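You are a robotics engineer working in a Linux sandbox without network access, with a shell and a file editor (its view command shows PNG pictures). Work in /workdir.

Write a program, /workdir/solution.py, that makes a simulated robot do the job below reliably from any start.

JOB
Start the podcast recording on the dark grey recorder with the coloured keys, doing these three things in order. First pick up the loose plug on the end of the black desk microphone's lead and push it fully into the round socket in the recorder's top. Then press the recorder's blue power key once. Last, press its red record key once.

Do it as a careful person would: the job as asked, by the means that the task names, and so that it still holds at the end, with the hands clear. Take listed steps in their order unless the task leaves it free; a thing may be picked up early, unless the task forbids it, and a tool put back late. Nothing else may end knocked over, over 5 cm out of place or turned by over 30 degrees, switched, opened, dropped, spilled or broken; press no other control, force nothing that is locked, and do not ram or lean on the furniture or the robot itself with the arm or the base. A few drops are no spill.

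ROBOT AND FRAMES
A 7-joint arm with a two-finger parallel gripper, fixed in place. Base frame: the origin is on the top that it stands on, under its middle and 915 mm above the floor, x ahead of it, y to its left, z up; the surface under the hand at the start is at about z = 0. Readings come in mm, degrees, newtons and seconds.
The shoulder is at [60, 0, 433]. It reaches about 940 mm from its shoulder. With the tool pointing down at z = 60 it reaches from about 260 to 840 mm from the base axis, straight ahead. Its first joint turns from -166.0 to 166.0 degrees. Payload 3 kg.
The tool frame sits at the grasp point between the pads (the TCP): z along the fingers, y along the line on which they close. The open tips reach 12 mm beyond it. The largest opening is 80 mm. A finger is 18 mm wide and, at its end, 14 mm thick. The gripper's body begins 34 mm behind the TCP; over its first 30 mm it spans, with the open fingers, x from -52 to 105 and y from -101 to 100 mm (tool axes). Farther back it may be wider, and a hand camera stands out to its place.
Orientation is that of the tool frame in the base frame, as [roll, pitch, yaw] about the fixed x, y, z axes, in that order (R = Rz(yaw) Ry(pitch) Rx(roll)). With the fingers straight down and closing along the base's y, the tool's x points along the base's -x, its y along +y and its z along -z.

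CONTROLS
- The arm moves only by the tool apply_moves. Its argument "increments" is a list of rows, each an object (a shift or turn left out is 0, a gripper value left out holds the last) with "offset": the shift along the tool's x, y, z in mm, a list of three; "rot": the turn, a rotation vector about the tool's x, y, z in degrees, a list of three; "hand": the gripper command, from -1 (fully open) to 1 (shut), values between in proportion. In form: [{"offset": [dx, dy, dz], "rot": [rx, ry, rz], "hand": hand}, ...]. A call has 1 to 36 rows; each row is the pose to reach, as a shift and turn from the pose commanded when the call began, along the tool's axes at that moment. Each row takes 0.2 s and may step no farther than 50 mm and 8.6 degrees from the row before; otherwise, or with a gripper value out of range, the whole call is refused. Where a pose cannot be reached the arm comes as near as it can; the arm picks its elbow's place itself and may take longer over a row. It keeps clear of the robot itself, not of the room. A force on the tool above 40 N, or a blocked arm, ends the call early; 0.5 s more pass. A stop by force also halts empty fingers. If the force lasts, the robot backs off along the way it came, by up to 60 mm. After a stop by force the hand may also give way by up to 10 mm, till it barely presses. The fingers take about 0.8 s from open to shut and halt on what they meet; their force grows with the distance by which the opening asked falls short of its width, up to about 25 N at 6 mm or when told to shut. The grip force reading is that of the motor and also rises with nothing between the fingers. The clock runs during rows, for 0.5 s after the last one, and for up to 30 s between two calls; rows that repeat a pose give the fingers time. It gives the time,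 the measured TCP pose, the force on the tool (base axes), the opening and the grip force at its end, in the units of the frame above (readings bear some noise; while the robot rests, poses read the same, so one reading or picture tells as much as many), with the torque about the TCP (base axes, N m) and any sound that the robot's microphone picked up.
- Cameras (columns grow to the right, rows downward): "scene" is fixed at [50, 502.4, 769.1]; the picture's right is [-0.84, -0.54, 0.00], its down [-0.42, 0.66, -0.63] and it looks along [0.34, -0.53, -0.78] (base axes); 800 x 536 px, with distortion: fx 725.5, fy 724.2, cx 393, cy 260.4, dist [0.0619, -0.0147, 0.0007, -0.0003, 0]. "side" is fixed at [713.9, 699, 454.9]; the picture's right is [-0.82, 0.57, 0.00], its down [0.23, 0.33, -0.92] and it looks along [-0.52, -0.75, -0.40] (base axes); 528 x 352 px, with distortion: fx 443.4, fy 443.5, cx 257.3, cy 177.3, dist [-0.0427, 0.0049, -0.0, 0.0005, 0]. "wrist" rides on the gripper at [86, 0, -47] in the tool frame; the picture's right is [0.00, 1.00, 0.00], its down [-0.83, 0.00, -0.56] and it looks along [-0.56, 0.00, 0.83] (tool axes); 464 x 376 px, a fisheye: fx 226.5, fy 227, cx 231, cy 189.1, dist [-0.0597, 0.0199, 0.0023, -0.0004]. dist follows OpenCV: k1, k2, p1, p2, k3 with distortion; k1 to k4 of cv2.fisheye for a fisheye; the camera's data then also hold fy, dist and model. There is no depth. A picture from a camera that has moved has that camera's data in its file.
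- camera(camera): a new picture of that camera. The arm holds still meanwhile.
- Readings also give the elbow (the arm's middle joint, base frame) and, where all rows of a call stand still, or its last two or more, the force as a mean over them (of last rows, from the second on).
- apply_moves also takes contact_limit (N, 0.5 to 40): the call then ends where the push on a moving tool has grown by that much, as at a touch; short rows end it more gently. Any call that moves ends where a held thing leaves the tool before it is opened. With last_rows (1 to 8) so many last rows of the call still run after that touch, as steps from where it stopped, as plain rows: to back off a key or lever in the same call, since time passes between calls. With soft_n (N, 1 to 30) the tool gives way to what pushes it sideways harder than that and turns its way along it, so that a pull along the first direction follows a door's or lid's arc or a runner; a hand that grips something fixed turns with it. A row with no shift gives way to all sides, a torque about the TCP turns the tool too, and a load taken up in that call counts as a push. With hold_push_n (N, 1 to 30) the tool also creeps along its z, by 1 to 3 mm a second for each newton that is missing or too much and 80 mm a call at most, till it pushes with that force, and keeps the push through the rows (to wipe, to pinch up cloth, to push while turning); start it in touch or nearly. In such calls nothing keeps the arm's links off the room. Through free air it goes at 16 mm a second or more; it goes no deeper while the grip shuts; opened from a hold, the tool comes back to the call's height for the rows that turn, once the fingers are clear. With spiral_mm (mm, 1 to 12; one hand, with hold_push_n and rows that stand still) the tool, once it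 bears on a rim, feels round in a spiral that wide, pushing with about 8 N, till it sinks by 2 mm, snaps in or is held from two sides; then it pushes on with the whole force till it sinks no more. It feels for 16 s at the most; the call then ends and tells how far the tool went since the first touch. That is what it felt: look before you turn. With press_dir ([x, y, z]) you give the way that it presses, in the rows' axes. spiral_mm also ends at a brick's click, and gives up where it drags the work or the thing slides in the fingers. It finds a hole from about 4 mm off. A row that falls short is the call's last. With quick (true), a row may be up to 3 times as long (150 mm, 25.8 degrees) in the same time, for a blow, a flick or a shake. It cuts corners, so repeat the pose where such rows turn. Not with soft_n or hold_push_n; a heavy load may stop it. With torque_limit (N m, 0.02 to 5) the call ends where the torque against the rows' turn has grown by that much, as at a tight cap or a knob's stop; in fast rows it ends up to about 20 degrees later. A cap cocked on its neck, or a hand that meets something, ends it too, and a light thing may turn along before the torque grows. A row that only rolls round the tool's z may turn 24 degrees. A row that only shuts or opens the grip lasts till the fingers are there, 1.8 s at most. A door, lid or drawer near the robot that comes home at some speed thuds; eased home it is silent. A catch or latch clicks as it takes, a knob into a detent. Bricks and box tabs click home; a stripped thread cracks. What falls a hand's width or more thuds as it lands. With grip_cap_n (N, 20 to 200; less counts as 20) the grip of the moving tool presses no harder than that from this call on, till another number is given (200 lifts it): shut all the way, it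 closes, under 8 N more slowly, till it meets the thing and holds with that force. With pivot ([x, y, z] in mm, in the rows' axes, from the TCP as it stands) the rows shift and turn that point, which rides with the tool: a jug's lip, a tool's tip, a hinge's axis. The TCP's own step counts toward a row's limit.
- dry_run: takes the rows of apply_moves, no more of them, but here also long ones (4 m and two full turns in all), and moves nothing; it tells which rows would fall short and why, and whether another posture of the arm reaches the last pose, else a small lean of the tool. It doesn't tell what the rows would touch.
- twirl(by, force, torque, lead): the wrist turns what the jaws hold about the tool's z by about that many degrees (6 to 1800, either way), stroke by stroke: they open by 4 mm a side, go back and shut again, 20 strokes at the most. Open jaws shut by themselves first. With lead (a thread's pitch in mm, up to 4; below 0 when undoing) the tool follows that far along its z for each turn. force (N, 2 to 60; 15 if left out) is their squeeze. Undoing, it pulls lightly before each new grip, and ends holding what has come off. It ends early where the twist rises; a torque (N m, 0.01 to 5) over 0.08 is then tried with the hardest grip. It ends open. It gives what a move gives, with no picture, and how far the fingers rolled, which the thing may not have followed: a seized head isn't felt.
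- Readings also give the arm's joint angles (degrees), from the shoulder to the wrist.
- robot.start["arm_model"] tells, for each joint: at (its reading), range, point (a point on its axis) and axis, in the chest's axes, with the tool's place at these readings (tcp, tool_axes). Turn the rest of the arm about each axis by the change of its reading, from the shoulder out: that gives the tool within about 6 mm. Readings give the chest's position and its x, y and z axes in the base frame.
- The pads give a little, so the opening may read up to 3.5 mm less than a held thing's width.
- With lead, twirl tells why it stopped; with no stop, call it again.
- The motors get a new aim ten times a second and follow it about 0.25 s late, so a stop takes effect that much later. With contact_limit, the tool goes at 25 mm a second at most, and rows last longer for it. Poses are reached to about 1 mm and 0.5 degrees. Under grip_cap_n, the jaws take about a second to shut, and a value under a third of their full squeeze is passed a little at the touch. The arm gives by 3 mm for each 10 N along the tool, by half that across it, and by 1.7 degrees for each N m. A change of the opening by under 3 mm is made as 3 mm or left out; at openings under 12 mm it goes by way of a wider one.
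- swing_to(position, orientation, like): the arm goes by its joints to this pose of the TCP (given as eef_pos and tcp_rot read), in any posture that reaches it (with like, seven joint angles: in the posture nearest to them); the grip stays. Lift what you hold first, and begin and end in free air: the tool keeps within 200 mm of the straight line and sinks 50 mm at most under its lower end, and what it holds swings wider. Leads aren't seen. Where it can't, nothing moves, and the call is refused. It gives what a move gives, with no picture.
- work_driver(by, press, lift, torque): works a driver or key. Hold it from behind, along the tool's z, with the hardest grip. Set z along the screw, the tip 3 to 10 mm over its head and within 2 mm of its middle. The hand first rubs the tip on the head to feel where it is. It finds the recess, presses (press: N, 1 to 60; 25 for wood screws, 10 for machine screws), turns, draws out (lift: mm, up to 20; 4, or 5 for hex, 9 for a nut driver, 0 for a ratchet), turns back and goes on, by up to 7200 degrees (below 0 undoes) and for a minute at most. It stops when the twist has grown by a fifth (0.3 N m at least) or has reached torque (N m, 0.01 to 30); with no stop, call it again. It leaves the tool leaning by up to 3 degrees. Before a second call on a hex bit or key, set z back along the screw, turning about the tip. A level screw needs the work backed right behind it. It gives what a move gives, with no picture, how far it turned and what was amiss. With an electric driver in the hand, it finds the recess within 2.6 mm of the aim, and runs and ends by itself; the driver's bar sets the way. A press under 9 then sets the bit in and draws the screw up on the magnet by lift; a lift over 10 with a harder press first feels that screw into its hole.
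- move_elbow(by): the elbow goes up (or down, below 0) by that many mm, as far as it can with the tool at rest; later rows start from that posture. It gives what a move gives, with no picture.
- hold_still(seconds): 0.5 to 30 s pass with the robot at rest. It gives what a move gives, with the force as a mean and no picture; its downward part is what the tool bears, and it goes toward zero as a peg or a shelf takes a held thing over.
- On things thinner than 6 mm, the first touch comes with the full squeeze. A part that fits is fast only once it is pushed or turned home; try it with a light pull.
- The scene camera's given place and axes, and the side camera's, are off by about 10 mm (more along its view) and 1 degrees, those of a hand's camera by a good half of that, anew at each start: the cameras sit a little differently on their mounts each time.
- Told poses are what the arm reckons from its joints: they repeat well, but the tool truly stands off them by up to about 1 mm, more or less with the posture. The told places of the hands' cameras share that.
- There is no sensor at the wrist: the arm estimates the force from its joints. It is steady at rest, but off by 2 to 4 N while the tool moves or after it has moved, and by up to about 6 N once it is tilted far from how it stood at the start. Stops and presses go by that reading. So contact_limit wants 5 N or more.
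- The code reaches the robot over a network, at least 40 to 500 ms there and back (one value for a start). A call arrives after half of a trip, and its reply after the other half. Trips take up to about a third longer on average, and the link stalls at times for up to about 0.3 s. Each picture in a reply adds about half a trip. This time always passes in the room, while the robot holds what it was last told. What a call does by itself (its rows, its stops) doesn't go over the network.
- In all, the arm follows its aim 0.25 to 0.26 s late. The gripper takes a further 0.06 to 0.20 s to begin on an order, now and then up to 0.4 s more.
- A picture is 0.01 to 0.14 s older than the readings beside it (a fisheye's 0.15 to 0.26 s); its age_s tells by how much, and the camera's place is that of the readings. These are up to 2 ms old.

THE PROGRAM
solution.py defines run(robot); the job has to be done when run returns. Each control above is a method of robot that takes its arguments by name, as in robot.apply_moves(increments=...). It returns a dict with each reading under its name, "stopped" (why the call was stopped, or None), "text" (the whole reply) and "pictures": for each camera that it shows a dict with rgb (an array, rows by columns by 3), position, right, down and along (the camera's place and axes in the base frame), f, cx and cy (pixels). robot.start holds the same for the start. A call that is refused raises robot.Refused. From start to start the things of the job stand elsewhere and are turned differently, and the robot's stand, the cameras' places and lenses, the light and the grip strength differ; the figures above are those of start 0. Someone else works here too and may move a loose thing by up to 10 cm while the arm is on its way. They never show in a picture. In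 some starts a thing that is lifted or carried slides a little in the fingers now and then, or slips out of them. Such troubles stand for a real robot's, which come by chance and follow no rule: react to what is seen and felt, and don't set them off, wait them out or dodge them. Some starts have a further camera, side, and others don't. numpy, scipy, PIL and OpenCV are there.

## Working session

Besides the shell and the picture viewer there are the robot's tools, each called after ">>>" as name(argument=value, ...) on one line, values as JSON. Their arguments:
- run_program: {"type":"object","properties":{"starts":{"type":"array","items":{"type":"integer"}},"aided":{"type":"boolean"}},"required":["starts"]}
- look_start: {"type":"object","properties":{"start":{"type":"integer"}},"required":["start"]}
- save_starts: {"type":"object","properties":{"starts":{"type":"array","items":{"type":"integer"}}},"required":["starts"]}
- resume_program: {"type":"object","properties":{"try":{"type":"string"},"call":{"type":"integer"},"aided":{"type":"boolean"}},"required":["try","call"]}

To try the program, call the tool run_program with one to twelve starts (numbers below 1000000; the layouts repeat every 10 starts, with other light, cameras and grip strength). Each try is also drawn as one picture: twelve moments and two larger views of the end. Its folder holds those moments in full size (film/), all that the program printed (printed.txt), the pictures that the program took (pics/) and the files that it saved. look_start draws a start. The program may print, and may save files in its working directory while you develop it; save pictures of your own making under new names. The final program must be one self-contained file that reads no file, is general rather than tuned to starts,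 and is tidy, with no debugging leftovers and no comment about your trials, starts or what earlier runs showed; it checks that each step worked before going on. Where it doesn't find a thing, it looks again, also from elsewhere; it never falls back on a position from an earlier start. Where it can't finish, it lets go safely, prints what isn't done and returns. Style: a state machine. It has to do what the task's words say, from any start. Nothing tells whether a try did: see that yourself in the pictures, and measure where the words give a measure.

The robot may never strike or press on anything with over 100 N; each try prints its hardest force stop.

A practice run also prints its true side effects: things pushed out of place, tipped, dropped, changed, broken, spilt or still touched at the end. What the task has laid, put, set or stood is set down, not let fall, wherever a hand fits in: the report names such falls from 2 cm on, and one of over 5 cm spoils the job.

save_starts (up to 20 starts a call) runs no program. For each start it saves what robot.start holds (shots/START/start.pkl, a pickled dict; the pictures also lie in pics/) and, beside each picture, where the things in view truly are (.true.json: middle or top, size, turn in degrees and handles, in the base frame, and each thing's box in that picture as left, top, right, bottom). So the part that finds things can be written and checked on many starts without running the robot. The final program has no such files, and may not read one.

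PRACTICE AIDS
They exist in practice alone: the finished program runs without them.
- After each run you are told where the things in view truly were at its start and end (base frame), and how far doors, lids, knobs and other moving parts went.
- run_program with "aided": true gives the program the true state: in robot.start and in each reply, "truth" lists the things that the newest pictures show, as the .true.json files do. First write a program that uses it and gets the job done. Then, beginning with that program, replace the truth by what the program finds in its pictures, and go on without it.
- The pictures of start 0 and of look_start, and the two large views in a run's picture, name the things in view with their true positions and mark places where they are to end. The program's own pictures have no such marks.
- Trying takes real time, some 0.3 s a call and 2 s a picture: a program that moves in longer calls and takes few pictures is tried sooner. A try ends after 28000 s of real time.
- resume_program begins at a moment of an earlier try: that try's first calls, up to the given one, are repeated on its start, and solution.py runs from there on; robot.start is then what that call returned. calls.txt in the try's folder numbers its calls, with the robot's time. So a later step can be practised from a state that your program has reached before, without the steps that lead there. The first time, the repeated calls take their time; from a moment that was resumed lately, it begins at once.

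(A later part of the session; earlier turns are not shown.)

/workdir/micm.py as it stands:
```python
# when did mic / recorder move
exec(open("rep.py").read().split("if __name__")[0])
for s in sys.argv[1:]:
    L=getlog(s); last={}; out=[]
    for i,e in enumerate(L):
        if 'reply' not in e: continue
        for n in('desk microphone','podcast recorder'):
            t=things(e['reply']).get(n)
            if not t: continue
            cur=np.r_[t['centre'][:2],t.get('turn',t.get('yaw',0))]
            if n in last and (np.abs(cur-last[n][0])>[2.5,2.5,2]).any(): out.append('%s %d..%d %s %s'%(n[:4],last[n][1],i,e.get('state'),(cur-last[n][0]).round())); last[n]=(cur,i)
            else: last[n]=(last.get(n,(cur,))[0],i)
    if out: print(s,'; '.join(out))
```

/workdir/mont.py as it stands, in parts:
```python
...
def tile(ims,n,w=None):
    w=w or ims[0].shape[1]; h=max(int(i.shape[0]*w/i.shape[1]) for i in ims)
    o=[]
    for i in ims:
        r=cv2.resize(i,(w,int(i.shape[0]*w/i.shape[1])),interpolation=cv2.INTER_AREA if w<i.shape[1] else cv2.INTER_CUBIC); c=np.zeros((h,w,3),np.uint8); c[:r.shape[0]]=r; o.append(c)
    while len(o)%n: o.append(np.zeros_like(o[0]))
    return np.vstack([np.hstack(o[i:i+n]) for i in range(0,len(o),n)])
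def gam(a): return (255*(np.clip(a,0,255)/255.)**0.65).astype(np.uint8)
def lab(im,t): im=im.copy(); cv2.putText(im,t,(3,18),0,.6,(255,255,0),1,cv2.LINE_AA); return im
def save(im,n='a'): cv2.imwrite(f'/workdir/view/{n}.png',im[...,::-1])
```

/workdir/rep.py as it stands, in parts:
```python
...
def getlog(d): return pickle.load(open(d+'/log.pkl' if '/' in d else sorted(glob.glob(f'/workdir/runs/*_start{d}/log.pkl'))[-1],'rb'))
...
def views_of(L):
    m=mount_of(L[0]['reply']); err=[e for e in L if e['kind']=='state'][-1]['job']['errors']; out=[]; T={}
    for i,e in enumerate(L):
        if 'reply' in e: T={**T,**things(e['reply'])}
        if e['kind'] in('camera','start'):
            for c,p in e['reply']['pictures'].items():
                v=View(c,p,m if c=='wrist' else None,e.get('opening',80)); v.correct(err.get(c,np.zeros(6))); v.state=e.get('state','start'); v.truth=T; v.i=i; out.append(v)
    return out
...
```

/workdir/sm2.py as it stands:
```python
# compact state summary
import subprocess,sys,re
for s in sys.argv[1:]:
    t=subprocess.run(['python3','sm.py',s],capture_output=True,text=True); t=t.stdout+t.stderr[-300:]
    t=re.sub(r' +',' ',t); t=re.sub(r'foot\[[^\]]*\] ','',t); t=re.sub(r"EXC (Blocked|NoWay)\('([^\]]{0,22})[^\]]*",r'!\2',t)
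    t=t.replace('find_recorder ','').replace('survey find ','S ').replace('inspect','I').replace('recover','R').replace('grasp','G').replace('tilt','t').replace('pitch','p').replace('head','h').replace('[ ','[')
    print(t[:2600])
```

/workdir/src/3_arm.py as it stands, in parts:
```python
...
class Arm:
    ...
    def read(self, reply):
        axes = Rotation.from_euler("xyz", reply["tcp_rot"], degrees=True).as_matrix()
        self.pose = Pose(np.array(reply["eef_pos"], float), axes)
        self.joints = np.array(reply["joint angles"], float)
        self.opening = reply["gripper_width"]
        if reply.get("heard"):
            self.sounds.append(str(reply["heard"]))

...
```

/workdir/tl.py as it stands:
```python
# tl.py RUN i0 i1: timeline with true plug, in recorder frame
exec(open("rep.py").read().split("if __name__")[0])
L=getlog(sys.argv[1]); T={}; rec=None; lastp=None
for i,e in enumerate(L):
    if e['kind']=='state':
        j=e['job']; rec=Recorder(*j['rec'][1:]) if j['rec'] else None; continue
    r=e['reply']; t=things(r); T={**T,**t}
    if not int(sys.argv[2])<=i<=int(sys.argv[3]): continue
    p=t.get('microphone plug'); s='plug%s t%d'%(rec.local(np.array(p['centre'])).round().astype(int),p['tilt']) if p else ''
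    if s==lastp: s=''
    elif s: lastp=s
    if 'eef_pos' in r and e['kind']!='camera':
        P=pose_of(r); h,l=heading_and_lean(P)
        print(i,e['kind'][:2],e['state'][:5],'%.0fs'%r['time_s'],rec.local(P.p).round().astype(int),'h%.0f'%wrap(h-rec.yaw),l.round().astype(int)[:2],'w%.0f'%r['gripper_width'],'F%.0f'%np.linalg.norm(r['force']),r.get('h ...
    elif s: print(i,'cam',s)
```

>>> run_program(starts=[100,101,102,103,104,105,106,107,108,109], aided=true)

```text
start 100: the program ran to its end; ended at 134 s after 68 calls; force stops 0; side effects: none; picture: runs/016_start100/film.png
truly, at the start (base frame, mm): microphone plug middle [283.0, 266.0, 25.0], turned 177.0 degrees; podcast recorder middle [467.0, 141.0, 30.0], turned -135.0 degrees; recorder power key middle [387.0, 87.0, 44.0], slid to -0.0 (shut 0.0, open 2.0); record key middle [414.0, 173.0, 44.0], slid to -0.0 (shut 0.0, open 2.0); foam windscreen middle [279.0, -4.0, 212.0], turned -135.0 degrees; bench disinfectant jar lid middle [467.0, -255.0, 256.0], turned -135.0 degrees; desk microphone middle [279.0, -4.0, 108.0], turned -135.0 degrees; green spray bottle trigger middle [107.0, -215.0, 190.0], turned to -0.0 degrees (shut 0.0, open 20.0); lid middle [566.0, -170.0, 210.0], turned -135.0 degrees; neck brush middle [194.0, -230.0, 65.0], turned -135.0 degrees; styling gel jar pump middle [363.0, -356.0, 162.0], slid to -0.0 (shut 0.0, open 14.0); bench disinfectant jar middle [467.0, -255.0, 118.0], turned -135.0 degrees; glass middle [329.0, -202.0, 46.0], turned -135.0 degrees; water bottle middle [566.0, -170.0, 107.0], turned -135.0 degrees; cutting comb middle [187.0, -117.0, 2.0], turned -45.0 degrees; play key middle [357.0, 117.0, 44.0], slid to -0.0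 (shut 0.0, open 2.0)
truly, at the end (base frame, mm): microphone plug middle [569.0, 166.0, 70.0], turned -143.0 degrees; podcast recorder middle [467.0, 141.0, 30.0], turned -135.0 degrees; recorder power key middle [387.0, 87.0, 44.0], slid to -0.0 (shut 0.0, open 2.0); record key middle [414.0, 173.0, 44.0], slid to -0.0 (shut 0.0, open 2.0); radio fader middle [455.0, 217.0, 51.0], slid to 0.0 (shut 0.0, open 70.0); erase key middle [443.0, 144.0, 44.0], slid to -0.0 (shut 0.0, open 2.0); stop key middle [385.0, 145.0, 44.0], slid to -0.0 (shut 0.0, open 2.0); desk microphone cord middle [444.0, 70.0, 57.0]; play key middle [357.0, 117.0, 44.0], slid to -0.0 (shut 0.0, open 2.0); desk fader middle [487.0, 249.0, 51.0], slid to 0.0 (shut 0.0, open 70.0); foam windscreen middle [279.0, -4.0, 212.0], turned -135.0 degrees; desk microphone middle [279.0, -4.0, 108.0], turned -135.0 degrees; lid middle [566.0, -170.0, 210.0], turned -135.0 degrees; podcast recorder cord middle [643.0, -31.0, 20.0]; water bottle middle [566.0, -170.0, 107.0], turned -135.0 degrees; tool cabinet top drawer middle [273.0, 144.0, -150.0], slid to 0.0 (shut 0.0, open 430.0)
truly, parts that move: recorder power key slides from 0 (shut) to 2 (open) mm: -0 at the start, -0 to -0 on the way, -0 at the end; record key slides from 0 (shut) to 2 (open) mm: -0 at the start, -0 to -0 on the way, -0 at the end; green spray bottle trigger turns from 0 (shut) to 20 (open) degrees: -0 at the start, -0 to -0 on the way, -0 at the end; styling gel jar pump slides from 0 (shut) to 14 (open) mm: -0 at the start, -0 to -0 on the way, -0 at the end; play key slides from 0 (shut) to 2 (open) mm: -0 at the start, -0 to -0 on the way, -0 at the end; radio fader slides from 0 (shut) to 70 (open) mm: 0 at the start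, 0 to 0 on the way, 0 at the end; stop key slides from 0 (shut) to 2 (open) mm: -0 at the start, -0 to -0 on the way, -0 at the end; desk fader slides from 0 (shut) to 70 (open) mm: 0 at the start, 0 to 0 on the way, 0 at the end
The microphone is plugged in, and the power key and the record key have each been pressed once.

start 101: the program ran to its end; ended at 157 s after 68 calls; force stops 0; side effects: none; picture: runs/016_start101/film.png
truly, at the start (base frame, mm): microphone plug middle [255.0, 250.0, 26.0], turned -165.0 degrees; podcast recorder middle [502.0, 106.0, 30.0], turned -135.0 degrees; recorder power key middle [422.0, 52.0, 44.0], slid to -0.0 (shut 0.0, open 2.0); record key middle [449.0, 138.0, 44.0], slid to -0.0 (shut 0.0, open 2.0); foam windscreen middle [315.0, -39.0, 212.0], turned -135.0 degrees; bench disinfectant jar lid middle [502.0, -290.0, 256.0], turned -135.0 degrees; lid middle [601.0, -205.0, 210.0], turned -135.0 degrees; shop pomade tin middle [516.0, -247.0, 491.0], turned -135.0 degrees; desk microphone middle [315.0, -39.0, 108.0], turned -135.0 degrees; styling gel jar pump middle [399.0, -391.0, 162.0], slid to -0.0 (shut 0.0, open 14.0); bench disinfectant jar middle [502.0, -290.0, 118.0], turned -135.0 degrees; green spray bottle trigger middle [143.0, -250.0, 190.0], turned to -0.0 degrees (shut 0.0, open 20.0); glass middle [364.0, -237.0, 46.0], turned -135.0 degrees; neck brush middle [230.0, -265.0, 65.0], turned -135.0 degrees; water bottle middle [601.0, -205.0, 107.0], turned -135.0 degrees; cutting comb middle [223.0, -152.0, 2.0], turned -45.0 degrees
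truly, at the end (base frame, mm): microphone plug middle [605.0, 131.0, 70.0], turned -151.0 degrees; podcast recorder middle [502.0, 106.0, 30.0], turned -135.0 degrees; recorder power key middle [422.0, 52.0, 44.0], slid to -0.0 (shut 0.0, open 2.0); record key middle [449.0, 138.0, 44.0], slid to -0.0 (shut 0.0, open 2.0); radio fader middle [490.0, 182.0, 51.0], slid to 0.0 (shut 0.0, open 70.0); erase key middle [479.0, 108.0, 44.0], slid to -0.0 (shut 0.0, open 2.0); stop key middle [421.0, 110.0, 44.0], slid to -0.0 (shut 0.0, open 2.0); play key middle [392.0, 81.0, 44.0], slid to -0.0 (shut 0.0, open 2.0); desk fader middle [522.0, 214.0, 51.0], slid to 0.0 (shut 0.0, open 70.0); desk microphone cord middle [492.0, 14.0, 62.0]; foam windscreen middle [315.0, -39.0, 212.0], turned -135.0 degrees; desk microphone middle [315.0, -39.0, 108.0], turned -135.0 degrees; lid middle [601.0, -205.0, 210.0], turned -135.0 degrees; podcast recorder cord middle [679.0, -67.0, 20.0]; water bottle middle [601.0, -205.0, 107.0], turned -135.0 degrees; tool cabinet top drawer middle [308.0, 109.0, -150.0], slid to 0.0 (shut 0.0, open 430.0)
truly, parts that move: recorder power key slides from 0 (shut) to 2 (open) mm: -0 at the start, -0 to -0 on the way, -0 at the end; record key slides from 0 (shut) to 2 (open) mm: -0 at the start, -0 to -0 on the way, -0 at the end; styling gel jar pump slides from 0 (shut) to 14 (open) mm: -0 at the start, -0 to -0 on the way, -0 at the end; green spray bottle trigger turns from 0 (shut) to 20 (open) degrees: -0 at the start, -0 to -0 on the way, -0 at the end; radio fader slides from 0 (shut) to 70 (open) mm: 0 at the start, 0 to 0 on the way, 0 at the end; stop key slides from 0 (shut) to 2 (open) mm: -0 at the start, -0 to -0 on the way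, -0 at the end; desk fader slides from 0 (shut) to 70 (open) mm: 0 at the start, 0 to 0 on the way, 0 at the end; erase key slides from 0 (shut) to 2 (open) mm: -0 at the start, -0 to -0 on the way, -0 at the end
The microphone is plugged in, and the power key and the record key have each been pressed once.

start 102: the program ran to its end; ended at 128 s after 68 calls; force stops 0; side effects: none; picture: runs/016_start102/film.png
truly, at the start (base frame, mm): microphone plug middle [252.0, 213.0, 25.0], turned 45.0 degrees; podcast recorder middle [467.0, 141.0, 30.0], turned -135.0 degrees; recorder power key middle [387.0, 87.0, 44.0], slid to -0.0 (shut 0.0, open 2.0); record key middle [414.0, 173.0, 44.0], slid to -0.0 (shut 0.0, open 2.0); foam windscreen middle [279.0, -4.0, 212.0], turned -135.0 degrees; bench disinfectant jar lid middle [467.0, -255.0, 256.0], turned -135.0 degrees; shop pomade tin middle [481.0, -212.0, 491.0], turned -135.0 degrees; desk microphone middle [279.0, -4.0, 108.0], turned -135.0 degrees; shop pomade tin lid middle [481.0, -212.0, 500.0], turned -135.0 degrees; lid middle [566.0, -170.0, 210.0], turned -135.0 degrees; green spray bottle trigger middle [107.0, -215.0, 190.0], turned to -0.0 degrees (shut 0.0, open 20.0); bench disinfectant jar middle [467.0, -255.0, 118.0], turned -135.0 degrees; neck brush middle [194.0, -230.0, 65.0], turned -135.0 degrees; glass middle [329.0, -202.0, 46.0], turned -135.0 degrees; styling gel jar pump middle [363.0, -356.0, 162.0], slid to -0.0 (shut 0.0, open 14.0); desk microphone cord middle [350.0, 87.0, 45.0]
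truly, at the end (base frame, mm): microphone plug middle [569.0, 165.0, 70.0], turned -71.0 degrees; podcast recorder middle [467.0, 141.0, 30.0], turned -135.0 degrees; recorder power key middle [387.0, 87.0, 44.0], slid to -0.0 (shut 0.0, open 2.0); record key middle [414.0, 173.0, 44.0], slid to -0.0 (shut 0.0, open 2.0); radio fader middle [455.0, 217.0, 51.0], slid to 0.0 (shut 0.0, open 70.0); erase key middle [443.0, 144.0, 44.0], slid to -0.0 (shut 0.0, open 2.0); stop key middle [385.0, 145.0, 44.0], slid to -0.0 (shut 0.0, open 2.0); play key middle [357.0, 117.0, 44.0], slid to -0.0 (shut 0.0, open 2.0); desk fader middle [487.0, 249.0, 51.0], slid to 0.0 (shut 0.0, open 70.0); foam windscreen middle [279.0, -4.0, 212.0], turned -135.0 degrees; desk microphone cord middle [486.0, 27.0, 40.0]; desk microphone middle [279.0, -4.0, 108.0], turned -135.0 degrees; lid middle [566.0, -170.0, 210.0], turned -135.0 degrees; podcast recorder cord middle [643.0, -31.0, 20.0]; water bottle middle [566.0, -170.0, 107.0], turned -135.0 degrees; tool cabinet top drawer middle [273.0, 144.0, -150.0], slid to 0.0 (shut 0.0, open 430.0)
truly, parts that move: recorder power key slides from 0 (shut) to 2 (open) mm: -0 at the start, -0 to -0 on the way, -0 at the end; record key slides from 0 (shut) to 2 (open) mm: -0 at the start, -0 to -0 on the way, -0 at the end; green spray bottle trigger turns from 0 (shut) to 20 (open) degrees: -0 at the start, -0 to -0 on the way, -0 at the end; styling gel jar pump slides from 0 (shut) to 14 (open) mm: -0 at the start, -0 to -0 on the way, -0 at the end; radio fader slides from 0 (shut) to 70 (open) mm: 0 at the start, 0 to 0 on the way, 0 at the end; desk fader slides from 0 (shut) to 70 (open) mm: 0 at the start, 0 to 0 on the way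, 0 at the end; stop key slides from 0 (shut) to 2 (open) mm: -0 at the start, -0 to -0 on the way, -0 at the end; erase key slides from 0 (shut) to 2 (open) mm: -0 at the start, -0 to -0 on the way, -0 at the end
The microphone is plugged in, and the power key and the record key have each been pressed once.

start 103: the program ran to its end; ended at 123 s after 66 calls; force stops 0; side effects: none; picture: runs/016_start103/film.png
truly, at the start (base frame, mm): microphone plug middle [56.0, 642.0, 27.0], turned 174.0 degrees; podcast recorder middle [280.0, 530.0, 30.0], turned -90.0 degrees; recorder power key middle [262.0, 435.0, 44.0], slid to -0.0 (shut 0.0, open 2.0); record key middle [220.0, 515.0, 44.0], slid to -0.0 (shut 0.0, open 2.0); foam windscreen middle [250.0, 295.0, 212.0], turned -90.0 degrees; desk microphone middle [250.0, 295.0, 108.0], turned -90.0 degrees; play key middle [220.0, 435.0, 44.0], slid to -0.0 (shut 0.0, open 2.0); stop key middle [220.0, 475.0, 44.0], slid to -0.0 (shut 0.0, open 2.0); erase key middle [262.0, 515.0, 44.0], slid to -0.0 (shut 0.0, open 2.0); desk microphone cord middle [207.0, 476.0, 46.0]; radio fader middle [218.0, 575.0, 51.0], slid to 0.0 (shut 0.0, open 70.0); lid middle [570.0, 380.0, 210.0], turned -90.0 degrees; desk fader middle [218.0, 620.0, 51.0], slid to 0.0 (shut 0.0, open 70.0); bench disinfectant jar lid middle [560.0, 250.0, 256.0], turned -90.0 degrees; water bottle middle [570.0, 380.0, 107.0], turned -90.0 degrees; podcast recorder cord middle [527.0, 533.0, 20.0]
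truly, at the end (base frame, mm): microphone plug middle [335.0, 620.0, 70.0], turned 164.0 degrees; podcast recorder middle [280.0, 530.0, 30.0], turned -90.0 degrees; recorder power key middle [262.0, 435.0, 44.0], slid to -0.0 (shut 0.0, open 2.0); record key middle [220.0, 515.0, 44.0], slid to -0.0 (shut 0.0, open 2.0); radio fader middle [218.0, 575.0, 51.0], slid to 0.0 (shut 0.0, open 70.0); erase key middle [262.0, 515.0, 44.0], slid to -0.0 (shut 0.0, open 2.0); stop key middle [220.0, 475.0, 44.0], slid to -0.0 (shut 0.0, open 2.0); play key middle [220.0, 435.0, 44.0], slid to -0.0 (shut 0.0, open 2.0); desk fader middle [218.0, 620.0, 51.0], slid to 0.0 (shut 0.0, open 70.0); foam windscreen middle [250.0, 295.0, 212.0], turned -90.0 degrees; desk microphone cord middle [385.0, 458.0, 74.0]; desk microphone middle [250.0, 295.0, 108.0], turned -90.0 degrees; lid middle [570.0, 380.0, 210.0], turned -90.0 degrees; podcast recorder cord middle [527.0, 533.0, 20.0]; water bottle middle [570.0, 380.0, 107.0], turned -90.0 degrees; bench disinfectant jar lid middle [560.0, 250.0, 256.0], turned -90.0 degrees
truly, parts that move: recorder power key slides from 0 (shut) to 2 (open) mm: -0 at the start, -0 to -0 on the way, -0 at the end; record key slides from 0 (shut) to 2 (open) mm: -0 at the start, -0 to -0 on the way, -0 at the end; play key slides from 0 (shut) to 2 (open) mm: -0 at the start, -0 to -0 on the way, -0 at the end; stop key slides from 0 (shut) to 2 (open) mm: -0 at the start, -0 to -0 on the way, -0 at the end; erase key slides from 0 (shut) to 2 (open) mm: -0 at the start, -0 to -0 on the way, -0 at the end; radio fader slides from 0 (shut) to 70 (open) mm: 0 at the start, 0 to 0 on the way, 0 at the end; desk fader slides from 0 (shut) to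 70 (open) mm: 0 at the start, 0 to 0 on the way, 0 at the end; mirror light switch turns from -8 (shut) to 8 (open) degrees: 8 at the start, 8 to 8 on the way, 8 at the end
The microphone is plugged in, and the power key and the record key have each been pressed once.

start 104: the program ran to its end; ended at 131 s after 68 calls; force stops 0; side effects: none; picture: runs/016_start104/film.png
truly, at the start (base frame, mm): microphone plug middle [288.0, 227.0, 25.0], turned 50.0 degrees; podcast recorder middle [502.0, 106.0, 30.0], turned -135.0 degrees; recorder power key middle [422.0, 52.0, 44.0], slid to -0.0 (shut 0.0, open 2.0); record key middle [449.0, 138.0, 44.0], slid to -0.0 (shut 0.0, open 2.0)
truly, at the end (base frame, mm): microphone plug middle [605.0, 130.0, 70.0], turned -59.0 degrees; podcast recorder middle [502.0, 106.0, 30.0], turned -135.0 degrees; recorder power key middle [422.0, 52.0, 44.0], slid to -0.0 (shut 0.0, open 2.0); record key middle [449.0, 138.0, 44.0], slid to -0.0 (shut 0.0, open 2.0); radio fader middle [490.0, 182.0, 51.0], slid to 0.0 (shut 0.0, open 70.0); erase key middle [479.0, 108.0, 44.0], slid to -0.0 (shut 0.0, open 2.0); stop key middle [421.0, 110.0, 44.0], slid to -0.0 (shut 0.0, open 2.0); play key middle [392.0, 81.0, 44.0], slid to -0.0 (shut 0.0, open 2.0); desk fader middle [522.0, 214.0, 51.0], slid to 0.0 (shut 0.0, open 70.0); desk microphone cord middle [481.0, 30.0, 56.0]; foam windscreen middle [315.0, -39.0, 212.0], turned -135.0 degrees; desk microphone middle [315.0, -39.0, 108.0], turned -135.0 degrees; podcast recorder cord middle [679.0, -67.0, 20.0]; water bottle middle [601.0, -205.0, 107.0], turned -135.0 degrees; tool cabinet top drawer middle [308.0, 109.0, -150.0], slid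 to 0.0 (shut 0.0, open 430.0); podcast recorder plug middle [769.0, -133.0, 130.0], turned -135.0 degrees
truly, parts that move: recorder power key slides from 0 (shut) to 2 (open) mm: -0 at the start, -0 to -0 on the way, -0 at the end; record key slides from 0 (shut) to 2 (open) mm: -0 at the start, -0 to -0 on the way, -0 at the end; radio fader slides from 0 (shut) to 70 (open) mm: 0 at the start, 0 to 0 on the way, 0 at the end; desk fader slides from 0 (shut) to 70 (open) mm: 0 at the start, 0 to 0 on the way, 0 at the end; stop key slides from 0 (shut) to 2 (open) mm: -0 at the start, -0 to -0 on the way, -0 at the end; erase key slides from 0 (shut) to 2 (open) mm: -0 at the start, -0 to -0 on the way, -0 at the end; play key slides from 0 (shut) to 2 (open) mm: -0 at the start, -0 to -0 on the way, -0 at the end; tool cabinet top drawer slides from 0 (shut) to 430 (open) mm: 0 at the start, 0 to 0 on the way, 0 at the end
The microphone is plugged in, and the power key and the record key have each been pressed once.

start 105: the program ran to its end; ended at 138 s after 80 calls; force stops 0; side effects: none; picture: runs/016_start105/film.png
truly, at the start (base frame, mm): microphone plug middle [297.0, 409.0, 25.0], turned 39.0 degrees; podcast recorder middle [643.0, 248.0, 30.0], turned -135.0 degrees; recorder power key middle [564.0, 193.0, 44.0], slid to -0.0 (shut 0.0, open 2.0); record key middle [590.0, 279.0, 44.0], slid to -0.0 (shut 0.0, open 2.0); foam windscreen middle [456.0, 103.0, 212.0], turned -135.0 degrees
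truly, at the end (base frame, mm): microphone plug middle [746.0, 272.0, 70.0], turned -28.0 degrees; podcast recorder middle [643.0, 248.0, 30.0], turned -135.0 degrees; recorder power key middle [564.0, 193.0, 44.0], slid to -0.0 (shut 0.0, open 2.0); record key middle [590.0, 279.0, 44.0], slid to -0.0 (shut 0.0, open 2.0); radio fader middle [631.0, 323.0, 51.0], slid to 0.0 (shut 0.0, open 70.0); erase key middle [620.0, 250.0, 44.0], slid to -0.0 (shut 0.0, open 2.0); stop key middle [562.0, 251.0, 44.0], slid to -0.0 (shut 0.0, open 2.0); desk microphone cord middle [589.0, 186.0, 60.0]; play key middle [534.0, 223.0, 44.0], slid to -0.0 (shut 0.0, open 2.0); desk fader middle [663.0, 355.0, 51.0], slid to 0.0 (shut 0.0, open 70.0); foam windscreen middle [456.0, 103.0, 212.0], turned -135.0 degrees; desk microphone middle [456.0, 103.0, 108.0], turned -135.0 degrees; lid middle [742.0, -63.0, 210.0], turned -135.0 degrees; podcast recorder cord middle [820.0, 75.0, 20.0]; water bottle middle [742.0, -63.0, 107.0], turned -135.0 degrees; tool cabinet top drawer middle [450.0, 251.0, -150.0], slid to 0.0 (shut 0.0, open 430.0)
truly, parts that move: recorder power key slides from 0 (shut) to 2 (open) mm: -0 at the start, -0 to -0 on the way, -0 at the end; record key slides from 0 (shut) to 2 (open) mm: -0 at the start, -0 to -0 on the way, -0 at the end; radio fader slides from 0 (shut) to 70 (open) mm: 0 at the start, 0 to 0 on the way, 0 at the end; desk fader slides from 0 (shut) to 70 (open) mm: 0 at the start, 0 to 0 on the way, 0 at the end; stop key slides from 0 (shut) to 2 (open) mm: -0 at the start, -0 to -0 on the way, -0 at the end; erase key slides from 0 (shut) to 2 (open) mm: -0 at the start, -0 to -0 on the way, -0 at the end; play key slides from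 0 (shut) to 2 (open) mm: -0 at the start, -0 to -0 on the way, -0 at the end; tool cabinet top drawer slides from 0 (shut) to 430 (open) mm: 0 at the start, 0 to 0 on the way, 0 at the end
The microphone is plugged in, and the power key and the record key have each been pressed once.

start 106: the program ran to its end; ended at 129 s after 67 calls; force stops 0; side effects: none; picture: runs/016_start106/film.png
truly, at the start (base frame, mm): microphone plug middle [336.0, 211.0, 25.0], turned 69.0 degrees; podcast recorder middle [431.0, 35.0, 30.0], turned -135.0 degrees; recorder power key middle [351.0, -19.0, 44.0], slid to -0.0 (shut 0.0, open 2.0); record key middle [378.0, 67.0, 44.0], slid to -0.0 (shut 0.0, open 2.0); foam windscreen middle [244.0, -110.0, 212.0], turned -135.0 degrees; bench disinfectant jar lid middle [431.0, -361.0, 256.0], turned -135.0 degrees; desk microphone middle [244.0, -110.0, 108.0], turned -135.0 degrees; green spray bottle trigger middle [72.0, -321.0, 190.0], turned to -0.0 degrees (shut 0.0, open 20.0); lid middle [530.0, -276.0, 210.0], turned -135.0 degrees; neck brush middle [159.0, -336.0, 65.0], turned -135.0 degrees; styling gel jar pump middle [328.0, -462.0, 162.0], slid to -0.0 (shut 0.0, open 14.0); glass middle [293.0, -308.0, 46.0], turned -135.0 degrees; bench disinfectant jar middle [431.0, -361.0, 118.0], turned -135.0 degrees; disinfectant refill bottle middle [566.0, -212.0, 576.0], turned -135.0 degrees; desk microphone cord middle [341.0, 17.0, 52.0]; play key middle [322.0, 11.0, 44.0], slid to -0.0 (shut 0.0, open 2.0)
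truly, at the end (base frame, mm): microphone plug middle [534.0, 60.0, 70.0], turned 15.0 degrees; podcast recorder middle [431.0, 35.0, 30.0], turned -135.0 degrees; recorder power key middle [351.0, -19.0, 44.0], slid to -0.0 (shut 0.0, open 2.0); record key middle [378.0, 67.0, 44.0], slid to -0.0 (shut 0.0, open 2.0); radio fader middle [419.0, 111.0, 51.0], slid to 0.0 (shut 0.0, open 70.0); erase key middle [408.0, 37.0, 44.0], slid to -0.0 (shut 0.0, open 2.0); stop key middle [350.0, 39.0, 44.0], slid to -0.0 (shut 0.0, open 2.0); play key middle [322.0, 11.0, 44.0], slid to -0.0 (shut 0.0, open 2.0); desk fader middle [451.0, 143.0, 51.0], slid to 0.0 (shut 0.0, open 70.0); desk microphone cord middle [441.0, -65.0, 71.0]; foam windscreen middle [244.0, -110.0, 212.0], turned -135.0 degrees; desk microphone middle [244.0, -110.0, 108.0], turned -135.0 degrees; lid middle [530.0, -276.0, 210.0], turned -135.0 degrees; podcast recorder cord middle [608.0, -137.0, 20.0]; water bottle middle [530.0, -276.0, 107.0], turned -135.0 degrees; podcast recorder plug middle [699.0, -204.0, 130.0], turned -135.0 degrees
truly, parts that move: recorder power key slides from 0 (shut) to 2 (open) mm: -0 at the start, -0 to -0 on the way, -0 at the end; record key slides from 0 (shut) to 2 (open) mm: -0 at the start, -0 to -0 on the way, -0 at the end; green spray bottle trigger turns from 0 (shut) to 20 (open) degrees: -0 at the start, -0 to -0 on the way, -0 at the end; styling gel jar pump slides from 0 (shut) to 14 (open) mm: -0 at the start, -0 to -0 on the way, -0 at the end; play key slides from 0 (shut) to 2 (open) mm: -0 at the start, -0 to -0 on the way, -0 at the end; radio fader slides from 0 (shut) to 70 (open) mm: 0 at the start, 0 to 0 on the way, 0 at the end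; stop key slides from 0 (shut) to 2 (open) mm: -0 at the start, -0 to -0 on the way, -0 at the end; desk fader slides from 0 (shut) to 70 (open) mm: 0 at the start, 0 to 0 on the way, 0 at the end
The microphone is plugged in, and the power key and the record key have each been pressed once.

start 107: the program ran to its end; ended at 133 s after 70 calls; force stops 0; side effects: none; picture: runs/016_start107/film.png
truly, at the start (base frame, mm): microphone plug middle [240.0, 165.0, 25.0], turned -167.0 degrees; podcast recorder middle [431.0, 35.0, 30.0], turned -135.0 degrees; recorder power key middle [351.0, -19.0, 44.0], slid to -0.0 (shut 0.0, open 2.0); record key middle [378.0, 67.0, 44.0], slid to -0.0 (shut 0.0, open 2.0); foam windscreen middle [244.0, -110.0, 212.0], turned -135.0 degrees; lid middle [530.0, -276.0, 210.0], turned -135.0 degrees; bench disinfectant jar lid middle [431.0, -361.0, 256.0], turned -135.0 degrees; desk microphone middle [244.0, -110.0, 108.0], turned -135.0 degrees; water bottle middle [530.0, -276.0, 107.0], turned -135.0 degrees; play key middle [322.0, 11.0, 44.0], slid to -0.0 (shut 0.0, open 2.0); erase key middle [408.0, 37.0, 44.0], slid to -0.0 (shut 0.0, open 2.0); stop key middle [350.0, 39.0, 44.0], slid to -0.0 (shut 0.0, open 2.0); bench disinfectant jar middle [431.0, -361.0, 118.0], turned -135.0 degrees; desk microphone cord middle [277.0, -6.0, 23.0]; glass middle [293.0, -308.0, 46.0], turned -135.0 degrees; radio fader middle [419.0, 111.0, 51.0], slid to 0.0 (shut 0.0, open 70.0)
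truly, at the end (base frame, mm): microphone plug middle [534.0, 60.0, 70.0], turned -134.0 degrees; podcast recorder middle [431.0, 35.0, 30.0], turned -135.0 degrees; recorder power key middle [351.0, -19.0, 44.0], slid to -0.0 (shut 0.0, open 2.0); record key middle [378.0, 67.0, 44.0], slid to -0.0 (shut 0.0, open 2.0); desk microphone cord middle [397.0, -15.0, 64.0]; radio fader middle [419.0, 111.0, 51.0], slid to 0.0 (shut 0.0, open 70.0); erase key middle [408.0, 37.0, 44.0], slid to -0.0 (shut 0.0, open 2.0); stop key middle [350.0, 39.0, 44.0], slid to -0.0 (shut 0.0, open 2.0); play key middle [322.0, 11.0, 44.0], slid to -0.0 (shut 0.0, open 2.0); desk fader middle [451.0, 143.0, 51.0], slid to 0.0 (shut 0.0, open 70.0); foam windscreen middle [242.0, -101.0, 212.0], turned -121.0 degrees; desk microphone middle [242.0, -101.0, 108.0], turned -121.0 degrees; lid middle [530.0, -276.0, 210.0], turned -135.0 degrees; podcast recorder cord middle [608.0, -137.0, 20.0]; water bottle middle [530.0, -276.0, 107.0], turned -135.0 degrees; tool cabinet top drawer middle [237.0, 38.0, -150.0], slid to 0.0 (shut 0.0, open 430.0)
truly, parts that move: recorder power key slides from 0 (shut) to 2 (open) mm: -0 at the start, -0 to -0 on the way, -0 at the end; record key slides from 0 (shut) to 2 (open) mm: -0 at the start, -0 to -0 on the way, -0 at the end; play key slides from 0 (shut) to 2 (open) mm: -0 at the start, -0 to -0 on the way, -0 at the end; erase key slides from 0 (shut) to 2 (open) mm: -0 at the start, -0 to -0 on the way, -0 at the end; stop key slides from 0 (shut) to 2 (open) mm: -0 at the start, -0 to -0 on the way, -0 at the end; radio fader slides from 0 (shut) to 70 (open) mm: 0 at the start, 0 to 0 on the way, 0 at the end; desk fader slides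 from 0 (shut) to 70 (open) mm: 0 at the start, 0 to 0 on the way, 0 at the end; tool cabinet top drawer slides from 0 (shut) to 430 (open) mm: 0 at the start, 0 to 0 on the way, 0 at the end
The microphone is plugged in, and the power key and the record key have each been pressed once.

start 108: the program ran to its end; ended at 154 s after 67 calls; force stops 0; side effects: none; picture: runs/016_start108/film.png
truly, at the start (base frame, mm): microphone plug middle [64.0, 460.0, 25.0], turned -1.0 degrees; podcast recorder middle [230.0, 330.0, 30.0], turned -90.0 degrees; recorder power key middle [212.0, 235.0, 44.0], slid to -0.0 (shut 0.0, open 2.0); record key middle [170.0, 315.0, 44.0], slid to -0.0 (shut 0.0, open 2.0); radio fader middle [168.0, 375.0, 51.0], slid to 0.0 (shut 0.0, open 70.0); desk fader middle [168.0, 420.0, 51.0], slid to 0.0 (shut 0.0, open 70.0); foam windscreen middle [200.0, 95.0, 212.0], turned -90.0 degrees; disinfectant refill bottle middle [500.0, 250.0, 576.0], turned -90.0 degrees; erase key middle [212.0, 315.0, 44.0], slid to -0.0 (shut 0.0, open 2.0); desk microphone cord middle [182.0, 278.0, 46.0]; mirror light switch middle [586.0, 480.0, 285.0], turned to 8.0 degrees (shut -8.0, open 8.0); stop key middle [170.0, 275.0, 44.0], slid to -0.0 (shut 0.0, open 2.0); lid middle [520.0, 180.0, 210.0], turned -90.0 degrees; play key middle [170.0, 235.0, 44.0], slid to -0.0 (shut 0.0, open 2.0); shop pomade tin middle [490.0, 90.0, 491.0], turned -90.0 degrees; shop pomade tin lid middle [490.0, 90.0, 500.0], turned -90.0 degrees
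truly, at the end (base frame, mm): microphone plug middle [286.0, 420.0, 70.0], turned -9.0 degrees; podcast recorder middle [230.0, 330.0, 30.0], turned -90.0 degrees; recorder power key middle [212.0, 235.0, 44.0], slid to -0.0 (shut 0.0, open 2.0); record key middle [170.0, 315.0, 44.0], slid to -0.0 (shut 0.0, open 2.0); radio fader middle [168.0, 375.0, 51.0], slid to 0.0 (shut 0.0, open 70.0); erase key middle [212.0, 315.0, 44.0], slid to -0.0 (shut 0.0, open 2.0); stop key middle [170.0, 275.0, 44.0], slid to -0.0 (shut 0.0, open 2.0); play key middle [170.0, 235.0, 44.0], slid to -0.0 (shut 0.0, open 2.0); desk fader middle [168.0, 420.0, 51.0], slid to 0.0 (shut 0.0, open 70.0); foam windscreen middle [200.0, 95.0, 212.0], turned -90.0 degrees; desk microphone cord middle [339.0, 263.0, 45.0]; desk microphone middle [200.0, 95.0, 108.0], turned -90.0 degrees; lid middle [520.0, 180.0, 210.0], turned -90.0 degrees; podcast recorder cord middle [477.0, 333.0, 20.0]; water bottle middle [520.0, 180.0, 107.0], turned -90.0 degrees; podcast recorder plug middle [588.0, 350.0, 130.0], turned -90.0 degrees
truly, parts that move: recorder power key slides from 0 (shut) to 2 (open) mm: -0 at the start, -0 to -0 on the way, -0 at the end; record key slides from 0 (shut) to 2 (open) mm: -0 at the start, -0 to -0 on the way, -0 at the end; radio fader slides from 0 (shut) to 70 (open) mm: 0 at the start, 0 to 0 on the way, 0 at the end; desk fader slides from 0 (shut) to 70 (open) mm: 0 at the start, 0 to 0 on the way, 0 at the end; erase key slides from 0 (shut) to 2 (open) mm: -0 at the start, -0 to -0 on the way, -0 at the end; mirror light switch turns from -8 (shut) to 8 (open) degrees: 8 at the start, 8 to 8 on the way, 8 at the end; stop key slides from 0 (shut) to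 2 (open) mm: -0 at the start, -0 to -0 on the way, -0 at the end; play key slides from 0 (shut) to 2 (open) mm: -0 at the start, -0 to -0 on the way, -0 at the end
The microphone is plugged in, and the power key and the record key have each been pressed once.

start 109: the program ran to its end; ended at 116 s after 62 calls; force stops 0; side effects: none; picture: runs/016_start109/film.png
truly, at the start (base frame, mm): microphone plug middle [476.0, 99.0, 68.0], turned -166.0 degrees; podcast recorder middle [431.0, 35.0, 30.0], turned -135.0 degrees; recorder power key middle [351.0, -19.0, 44.0], slid to -0.0 (shut 0.0, open 2.0); record key middle [378.0, 67.0, 44.0], slid to -0.0 (shut 0.0, open 2.0); desk fader middle [451.0, 143.0, 51.0], slid to 0.0 (shut 0.0, open 70.0); radio fader middle [419.0, 111.0, 51.0], slid to 0.0 (shut 0.0, open 70.0); erase key middle [408.0, 37.0, 44.0], slid to -0.0 (shut 0.0, open 2.0); stop key middle [350.0, 39.0, 44.0], slid to -0.0 (shut 0.0, open 2.0); desk microphone cord middle [406.0, -64.0, 55.0]; play key middle [322.0, 11.0, 44.0], slid to -0.0 (shut 0.0, open 2.0); foam windscreen middle [244.0, -110.0, 212.0], turned -135.0 degrees; podcast recorder cord middle [608.0, -137.0, 20.0]; desk microphone middle [244.0, -110.0, 108.0], turned -135.0 degrees; lid middle [530.0, -276.0, 210.0], turned -135.0 degrees; podcast recorder plug middle [699.0, -204.0, 130.0], turned -135.0 degrees; water bottle middle [530.0, -276.0, 107.0], turned -135.0 degrees
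truly, at the end (base frame, mm): microphone plug middle [534.0, 60.0, 70.0], turned -126.0 degrees; podcast recorder middle [431.0, 35.0, 30.0], turned -135.0 degrees; recorder power key middle [351.0, -19.0, 44.0], slid to -0.0 (shut 0.0, open 2.0); record key middle [378.0, 67.0, 44.0], slid to -0.0 (shut 0.0, open 2.0); radio fader middle [419.0, 111.0, 51.0], slid to 0.0 (shut 0.0, open 70.0); erase key middle [408.0, 37.0, 44.0], slid to -0.0 (shut 0.0, open 2.0); stop key middle [350.0, 39.0, 44.0], slid to -0.0 (shut 0.0, open 2.0); play key middle [322.0, 11.0, 44.0], slid to -0.0 (shut 0.0, open 2.0); desk fader middle [451.0, 143.0, 51.0], slid to 0.0 (shut 0.0, open 70.0); foam windscreen middle [244.0, -110.0, 212.0], turned -135.0 degrees; desk microphone cord middle [440.0, -92.0, 43.0]; desk microphone middle [244.0, -110.0, 108.0], turned -135.0 degrees; lid middle [530.0, -276.0, 210.0], turned -135.0 degrees; podcast recorder cord middle [608.0, -137.0, 20.0]; water bottle middle [530.0, -276.0, 107.0], turned -135.0 degrees; bench disinfectant jar lid middle [431.0, -361.0, 256.0], turned -135.0 degrees
truly, parts that move: recorder power key slides from 0 (shut) to 2 (open) mm: -0 at the start, -0 to -0 on the way, -0 at the end; record key slides from 0 (shut) to 2 (open) mm: -0 at the start, -0 to -0 on the way, -0 at the end; desk fader slides from 0 (shut) to 70 (open) mm: 0 at the start, 0 to 0 on the way, 0 at the end; radio fader slides from 0 (shut) to 70 (open) mm: 0 at the start, 0 to 0 on the way, 0 at the end; erase key slides from 0 (shut) to 2 (open) mm: -0 at the start, -0 to -0 on the way, -0 at the end; stop key slides from 0 (shut) to 2 (open) mm: -0 at the start, -0 to -0 on the way, -0 at the end; play key slides from 0 (shut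) to 2 (open) mm: -0 at the start, -0 to -0 on the way, -0 at the end; mirror light switch turns from -8 (shut) to 8 (open) degrees: 8 at the start, 8 to 8 on the way, 8 at the end
The microphone is plugged in, and the power key and the record key have each been pressed once.
```

```bash
cd /workdir; cp -r src src_v5; python3 sm2.py 100 101 102 103 104 105 106 107 108 109; python3 micm.py 107 105 100; python3 tl.py 107 40 70; python3 - <<'E'
exec(open("rep.py").read().split("if __name__")[0])
L=getlog('100')
for e in L:
    if e['kind']=='apply_moves' and e['reply'].get('heard'): print(e['state'],e['reply']['text'],'\n')
E
```

```text
100 survey find{16s} I[q0.86 at[39 -218 25] t0/1 err[-1.1 -0.8 0. ]] G[p15 h-50] lift[p11 q0.76 err[0.1 -1.1 0.8] t0/3] carry aim[p14 q0.73 err[1.6 -0.1 0.4] t14/14] insert[z45 t0 snap] release check power[click] record[click] finish

101 survey find{15s} I[q0.80 at[73 -277 26] t4/4 err[0.2 0.9 0. ]] G[p15 h-25] lift[p10 q0.96 err[-3.9 0.1 0.7] t5/6] carry aim[p15 q1.00 err[-2.5 0.9 2.1] t16/16] insert[z45 t0 snap] release check power[click] record[click] finish

102 survey find{15s} I[q0.85 at[101 -203 25] t0/2 err[1.6 0.2 -0.7]] G[p-5 h-170] lift[p-5 q0.93 err[-1.9 1.1 0.1] t2/2] carry aim[p-7 q0.81 err[-1.2 0.5 1.5] t5/7] insert[z45 t3 snap] release check power[click] record[click] finish

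103 survey find{14s} I[q0.90 at[-113 -224 27] t13/14 err[0.6 0.3 -0.1]] G[p15 h17] lift[p11 q0.79 err[-1.5 1.1 0.4] t13/11] carry aim[p12 q0.96 err[-2.7 1.5 1.3] t14/12] insert[z45 t0 snap] release check power[click] record[click] finish

104 survey find{16s} I[q0.90 at[66 -237 25] t0/2 err[0.4 0.3 -0.8]] G[p5 h-179] lift[p2 q1.00 err[-2.2 0.4 0.7] t3/4] carry aim[p3 q1.00 err[-1.6 0.5 -0.1] t4/3] insert[z45 t2 snap] release check power[click] record[click] finish

105 survey find{15s} I[q0.86 at[131 -358 25] t3/4 err[-0.8 1.5 0.9]] G[p15 h137] lift[p15 q0.95 err[-1. -0.8 -0.5] t3/3] carry aim[p15 q0.95 err[-2. -1.1 -0.6] t15/15] aim[p15 q0.95 err[-1.6 -0.9 -0.5] t16/15] insert[z45 t2 snap] release check power check power[click] record[click] finish

106 survey find{14s} I[q0.82 at[-57 -191 25] t0/1 err[0.7 0.5 -0.6]] G[p5 h123] lift[p14 q0.86 err[-1.2 0.8 0.7] t9/8] carry aim[p15 q1.00 err[-0.9 0.3 0.1] t15/14] insert[z45 t1 snap] release check power[click] record[click] finish

107 survey find{15s} I[q0.98 at[42 -227 25] t0/2 err[-0.6 -0.8 -0.2]] G[p25 h-45] lift[p24 q0.80 err[-1. -0.8 0.7] t1/3] carry aim[p31 q0.83 err[-0.6 -0.2 1.2] t30/31] insert[z45 t1 snap] release check power[click] record[click] finish

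108 survey find{16s} I[q0.79 at[-131 -165 25] t3/5 err[-0.3 -0.6 0.5]] G[p15 h81] lift[p15 q0.84 err[-1.1 -0. 0.5] t4/4] carry aim[p12 q0.93 err[0.5 -0.4 -0.8] t13/13] insert[z45 t2 snap] release check power[click] record[click] finish

109 survey find{15s} I[q0.79 at[-76 -14 68] t0/1 err[1.3 0.2 -0.4]] G[p15 h-37] lift[p15 q0.83 err[-2.2 -0.3 0.7] t1/1] carry aim[p15 q1.00 err[-3.4 -0.6 1.2] t16/15] insert[z45 t1 snap] release check power[click] record[click] finish

107 desk 44..46 carry [-2.  9. 14.]
40 ap grasp 69s [  43 -226   33] h-45 [-2 26] w26 F3   plug[  42 -227   25] t0
41 ap grasp 71s [  43 -226   33] h-45 [-2 26] w18 F3   plug[  43 -226   25] t1
43 ap lift 73s [  61 -209   83] h-45 [-2 26] w18 F2   plug[  60 -209   75] t1
46 ap carry 76s [  62 -206  227] h-42 [15 21] w18 F0   plug[  63 -204  219] t17
47 ap carry 79s [-11 -39 226] h-24 [0 0] w18 F2   plug[-14 -38 219] t30
48 ap carry 82s [  9  33 110] h-10 [0 0] w18 F2   plug[  5  33 103] t30
50 ap aim 83s [  9  33 110] h-10 [0 0] w18 F3   plug[  5  35 103] t30
53 ap inser 86s [-90  54 117] h-10 [ 0 30] w18 F4   plug[-90  55 109] t0
54 ap inser 87s [-90  55 100] h-10 [ 0 31] w18 F5   plug[-90  56  92] t0
55 ap inser 89s [-91  55  99] h-10 [ 0 30] w18 F4   plug[-91  55  91] t0
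56 ap inser 93s [-91  55  78] h-10 [ 0 31] w18 F7 snap stopped in row 5: it sank and bears agai plug[-90  56  70] t1
58 ap relea 95s [-91  55  78] h-10 [ 0 31] w80 F5   
59 ap relea 98s [-130   62  178] h-10 [ 0 31] w80 F4   
61 sw check 101s [-22  -5 188] h-70 [0 0] w80 F2   
66 ap press 104s [-21  -5 188] h-70 [0 0] w0 F2   
67 sw press 105s [ 97 -22 170] h-60 [ 0 22] w0 F4   
69 ap press 108s [ 96 -21  70] h-60 [ 0 22] w0 F4   
70 ap press 114s [ 98 -22  82] h-60 [ 0 22] w0 F3 click  
insert time_s: 92.7
eef_pos: [568.2, 165.2, 78.4]
tcp_rot: [180.0, -14.4, -144.7]
force: [-2.7, -0.9, 1.8]
mean force: [-1.63, -1.52, 7.68]
ft_torque: [0.22, -0.15, 0.15]
gripper_width: 18.0
finger_force: 23.0
joint angles: [29.9, 41.4, -10.5, 115.6, 5.7, 37.7, -19.0]
elbow: [301.0, 121.7, 616.9]
joints allow a turn about the tool's z of: [170.0, -230.0]
the tool went since the first touch: [0.2, -0.2, -8.8]
chest position: [-0.1, 0.1, 433.0]
chest axes: [[1.0, 0.0, 0.0], [0.0, 1.0, 0.0], [0.0, 0.0, 1.0]]
heard: snap
stopped in row 5: it sank and bears again, or is held from two sides; the commanded pose is now the measured one 

press_power time_s: 115.6
eef_pos: [383.1, 86.9, 78.3]
tcp_rot: [179.9, -22.0, 165.7]
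force: [0.3, -0.1, -0.2]
ft_torque: [0.08, 0.06, 0.17]
gripper_width: 0.0
finger_force: 16.6
joint angles: [6.5, 26.5, 6.0, 149.5, 17.1, 24.8, 9.8]
elbow: [272.1, 32.8, 679.0]
joints allow a turn about the tool's z of: [130.0, -270.0]
a touch in row 29; it went on from row 30
chest position: [-0.1, 0.1, 433.0]
chest axes: [[1.0, 0.0, 0.0], [0.0, 1.0, 0.0], [0.0, 0.0, 1.0]]
heard: click 

press_record time_s: 129.5
eef_pos: [406.6, 173.8, 74.3]
tcp_rot: [-179.9, -12.0, 165.4]
force: [-0.1, 0.5, 0.1]
ft_torque: [-0.06, -0.07, 0.0]
gripper_width: 0.0
finger_force: 17.0
joint angles: [18.6, 29.1, 7.1, 146.5, 16.8, 14.5, 23.0]
elbow: [269.9, 82.0, 669.1]
joints allow a turn about the tool's z of: [130.0, -290.0]
chest position: [-0.1, 0.1, 433.0]
chest axes: [[1.0, 0.0, 0.0], [0.0, 1.0, 0.0], [0.0, 0.0, 1.0]]
heard: click 
```

```bash
cd /workdir; cat micm.py; python3 micm.py $(ls runs | awk -F_start '$1>="009"{print $2}' | sort -n | uniq) | awk 'NF>1'
```

```text
# when did mic / recorder move
exec(open("rep.py").read().split("if __name__")[0])
for s in sys.argv[1:]:
    L=getlog(s); last={}; out=[]
    for i,e in enumerate(L):
        if 'reply' not in e: continue
        for n in('desk microphone','podcast recorder'):
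            t=things(e['reply']).get(n)
            if not t: continue
            cur=np.r_[t['centre'][:2],t.get('turn',t.get('yaw',0))]
            if n in last and (np.abs(cur-last[n][0])>[2.5,2.5,2]).any(): out.append('%s %d..%d %s %s'%(n[:4],last[n][1],i,e.get('state'),(cur-last[n][0]).round())); last[n]=(cur,i)
            else: last[n]=(last.get(n,(cur,))[0],i)
    if out: print(s,'; '.join(out))
56 desk 42..44 carry [ 2. 31. 50.]; desk 72..73 inspect_plug [-3. -1. -3.]; desk 103..104 inspect_plug [-16.  26. -20.]; desk 105..107 inspect_plug [  7. -19.  -4.]; desk 194..195 inspect_plug [-5. 18. -3.]; desk 196..198 inspect_plug [  8. -16.  -1.]
58 desk 41..43 recover [-3.  6.  9.]
75 desk 366..368 set_down [-6. 10. 11.]
78 desk 93..95 set_down [-1.  2.  3.]; desk 142..144 set_down [-4.  6. 10.]
82 desk 146..147 fetch [-5. 14. 29.]
87 desk 229..230 set_down [0. 3. 4.]
88 desk 47..48 recover [-5.  8. 14.]; desk 50..51 inspect_plug [-13.  20.  25.]
107 desk 44..46 carry [-2.  9. 14.]
```

```bash
cd /workdir; python3 - <<'E'
exec(open("rep.py").read().split("if __name__")[0])
L=getlog('107'); ims=[]
for v in views_of(L):
    if v.i<=50 and (v.i<=0 and v.camera!='wrist' or v.camera=='wrist' and (v.i in range(5,9) or v.i>=22)): ims.append(lab(gam(v.lens['rgb']).copy(),f'{v.i} {v.state}'))
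save(tile(ims[:12],4,400)); print(len(ims))
E
```

```text
7
```

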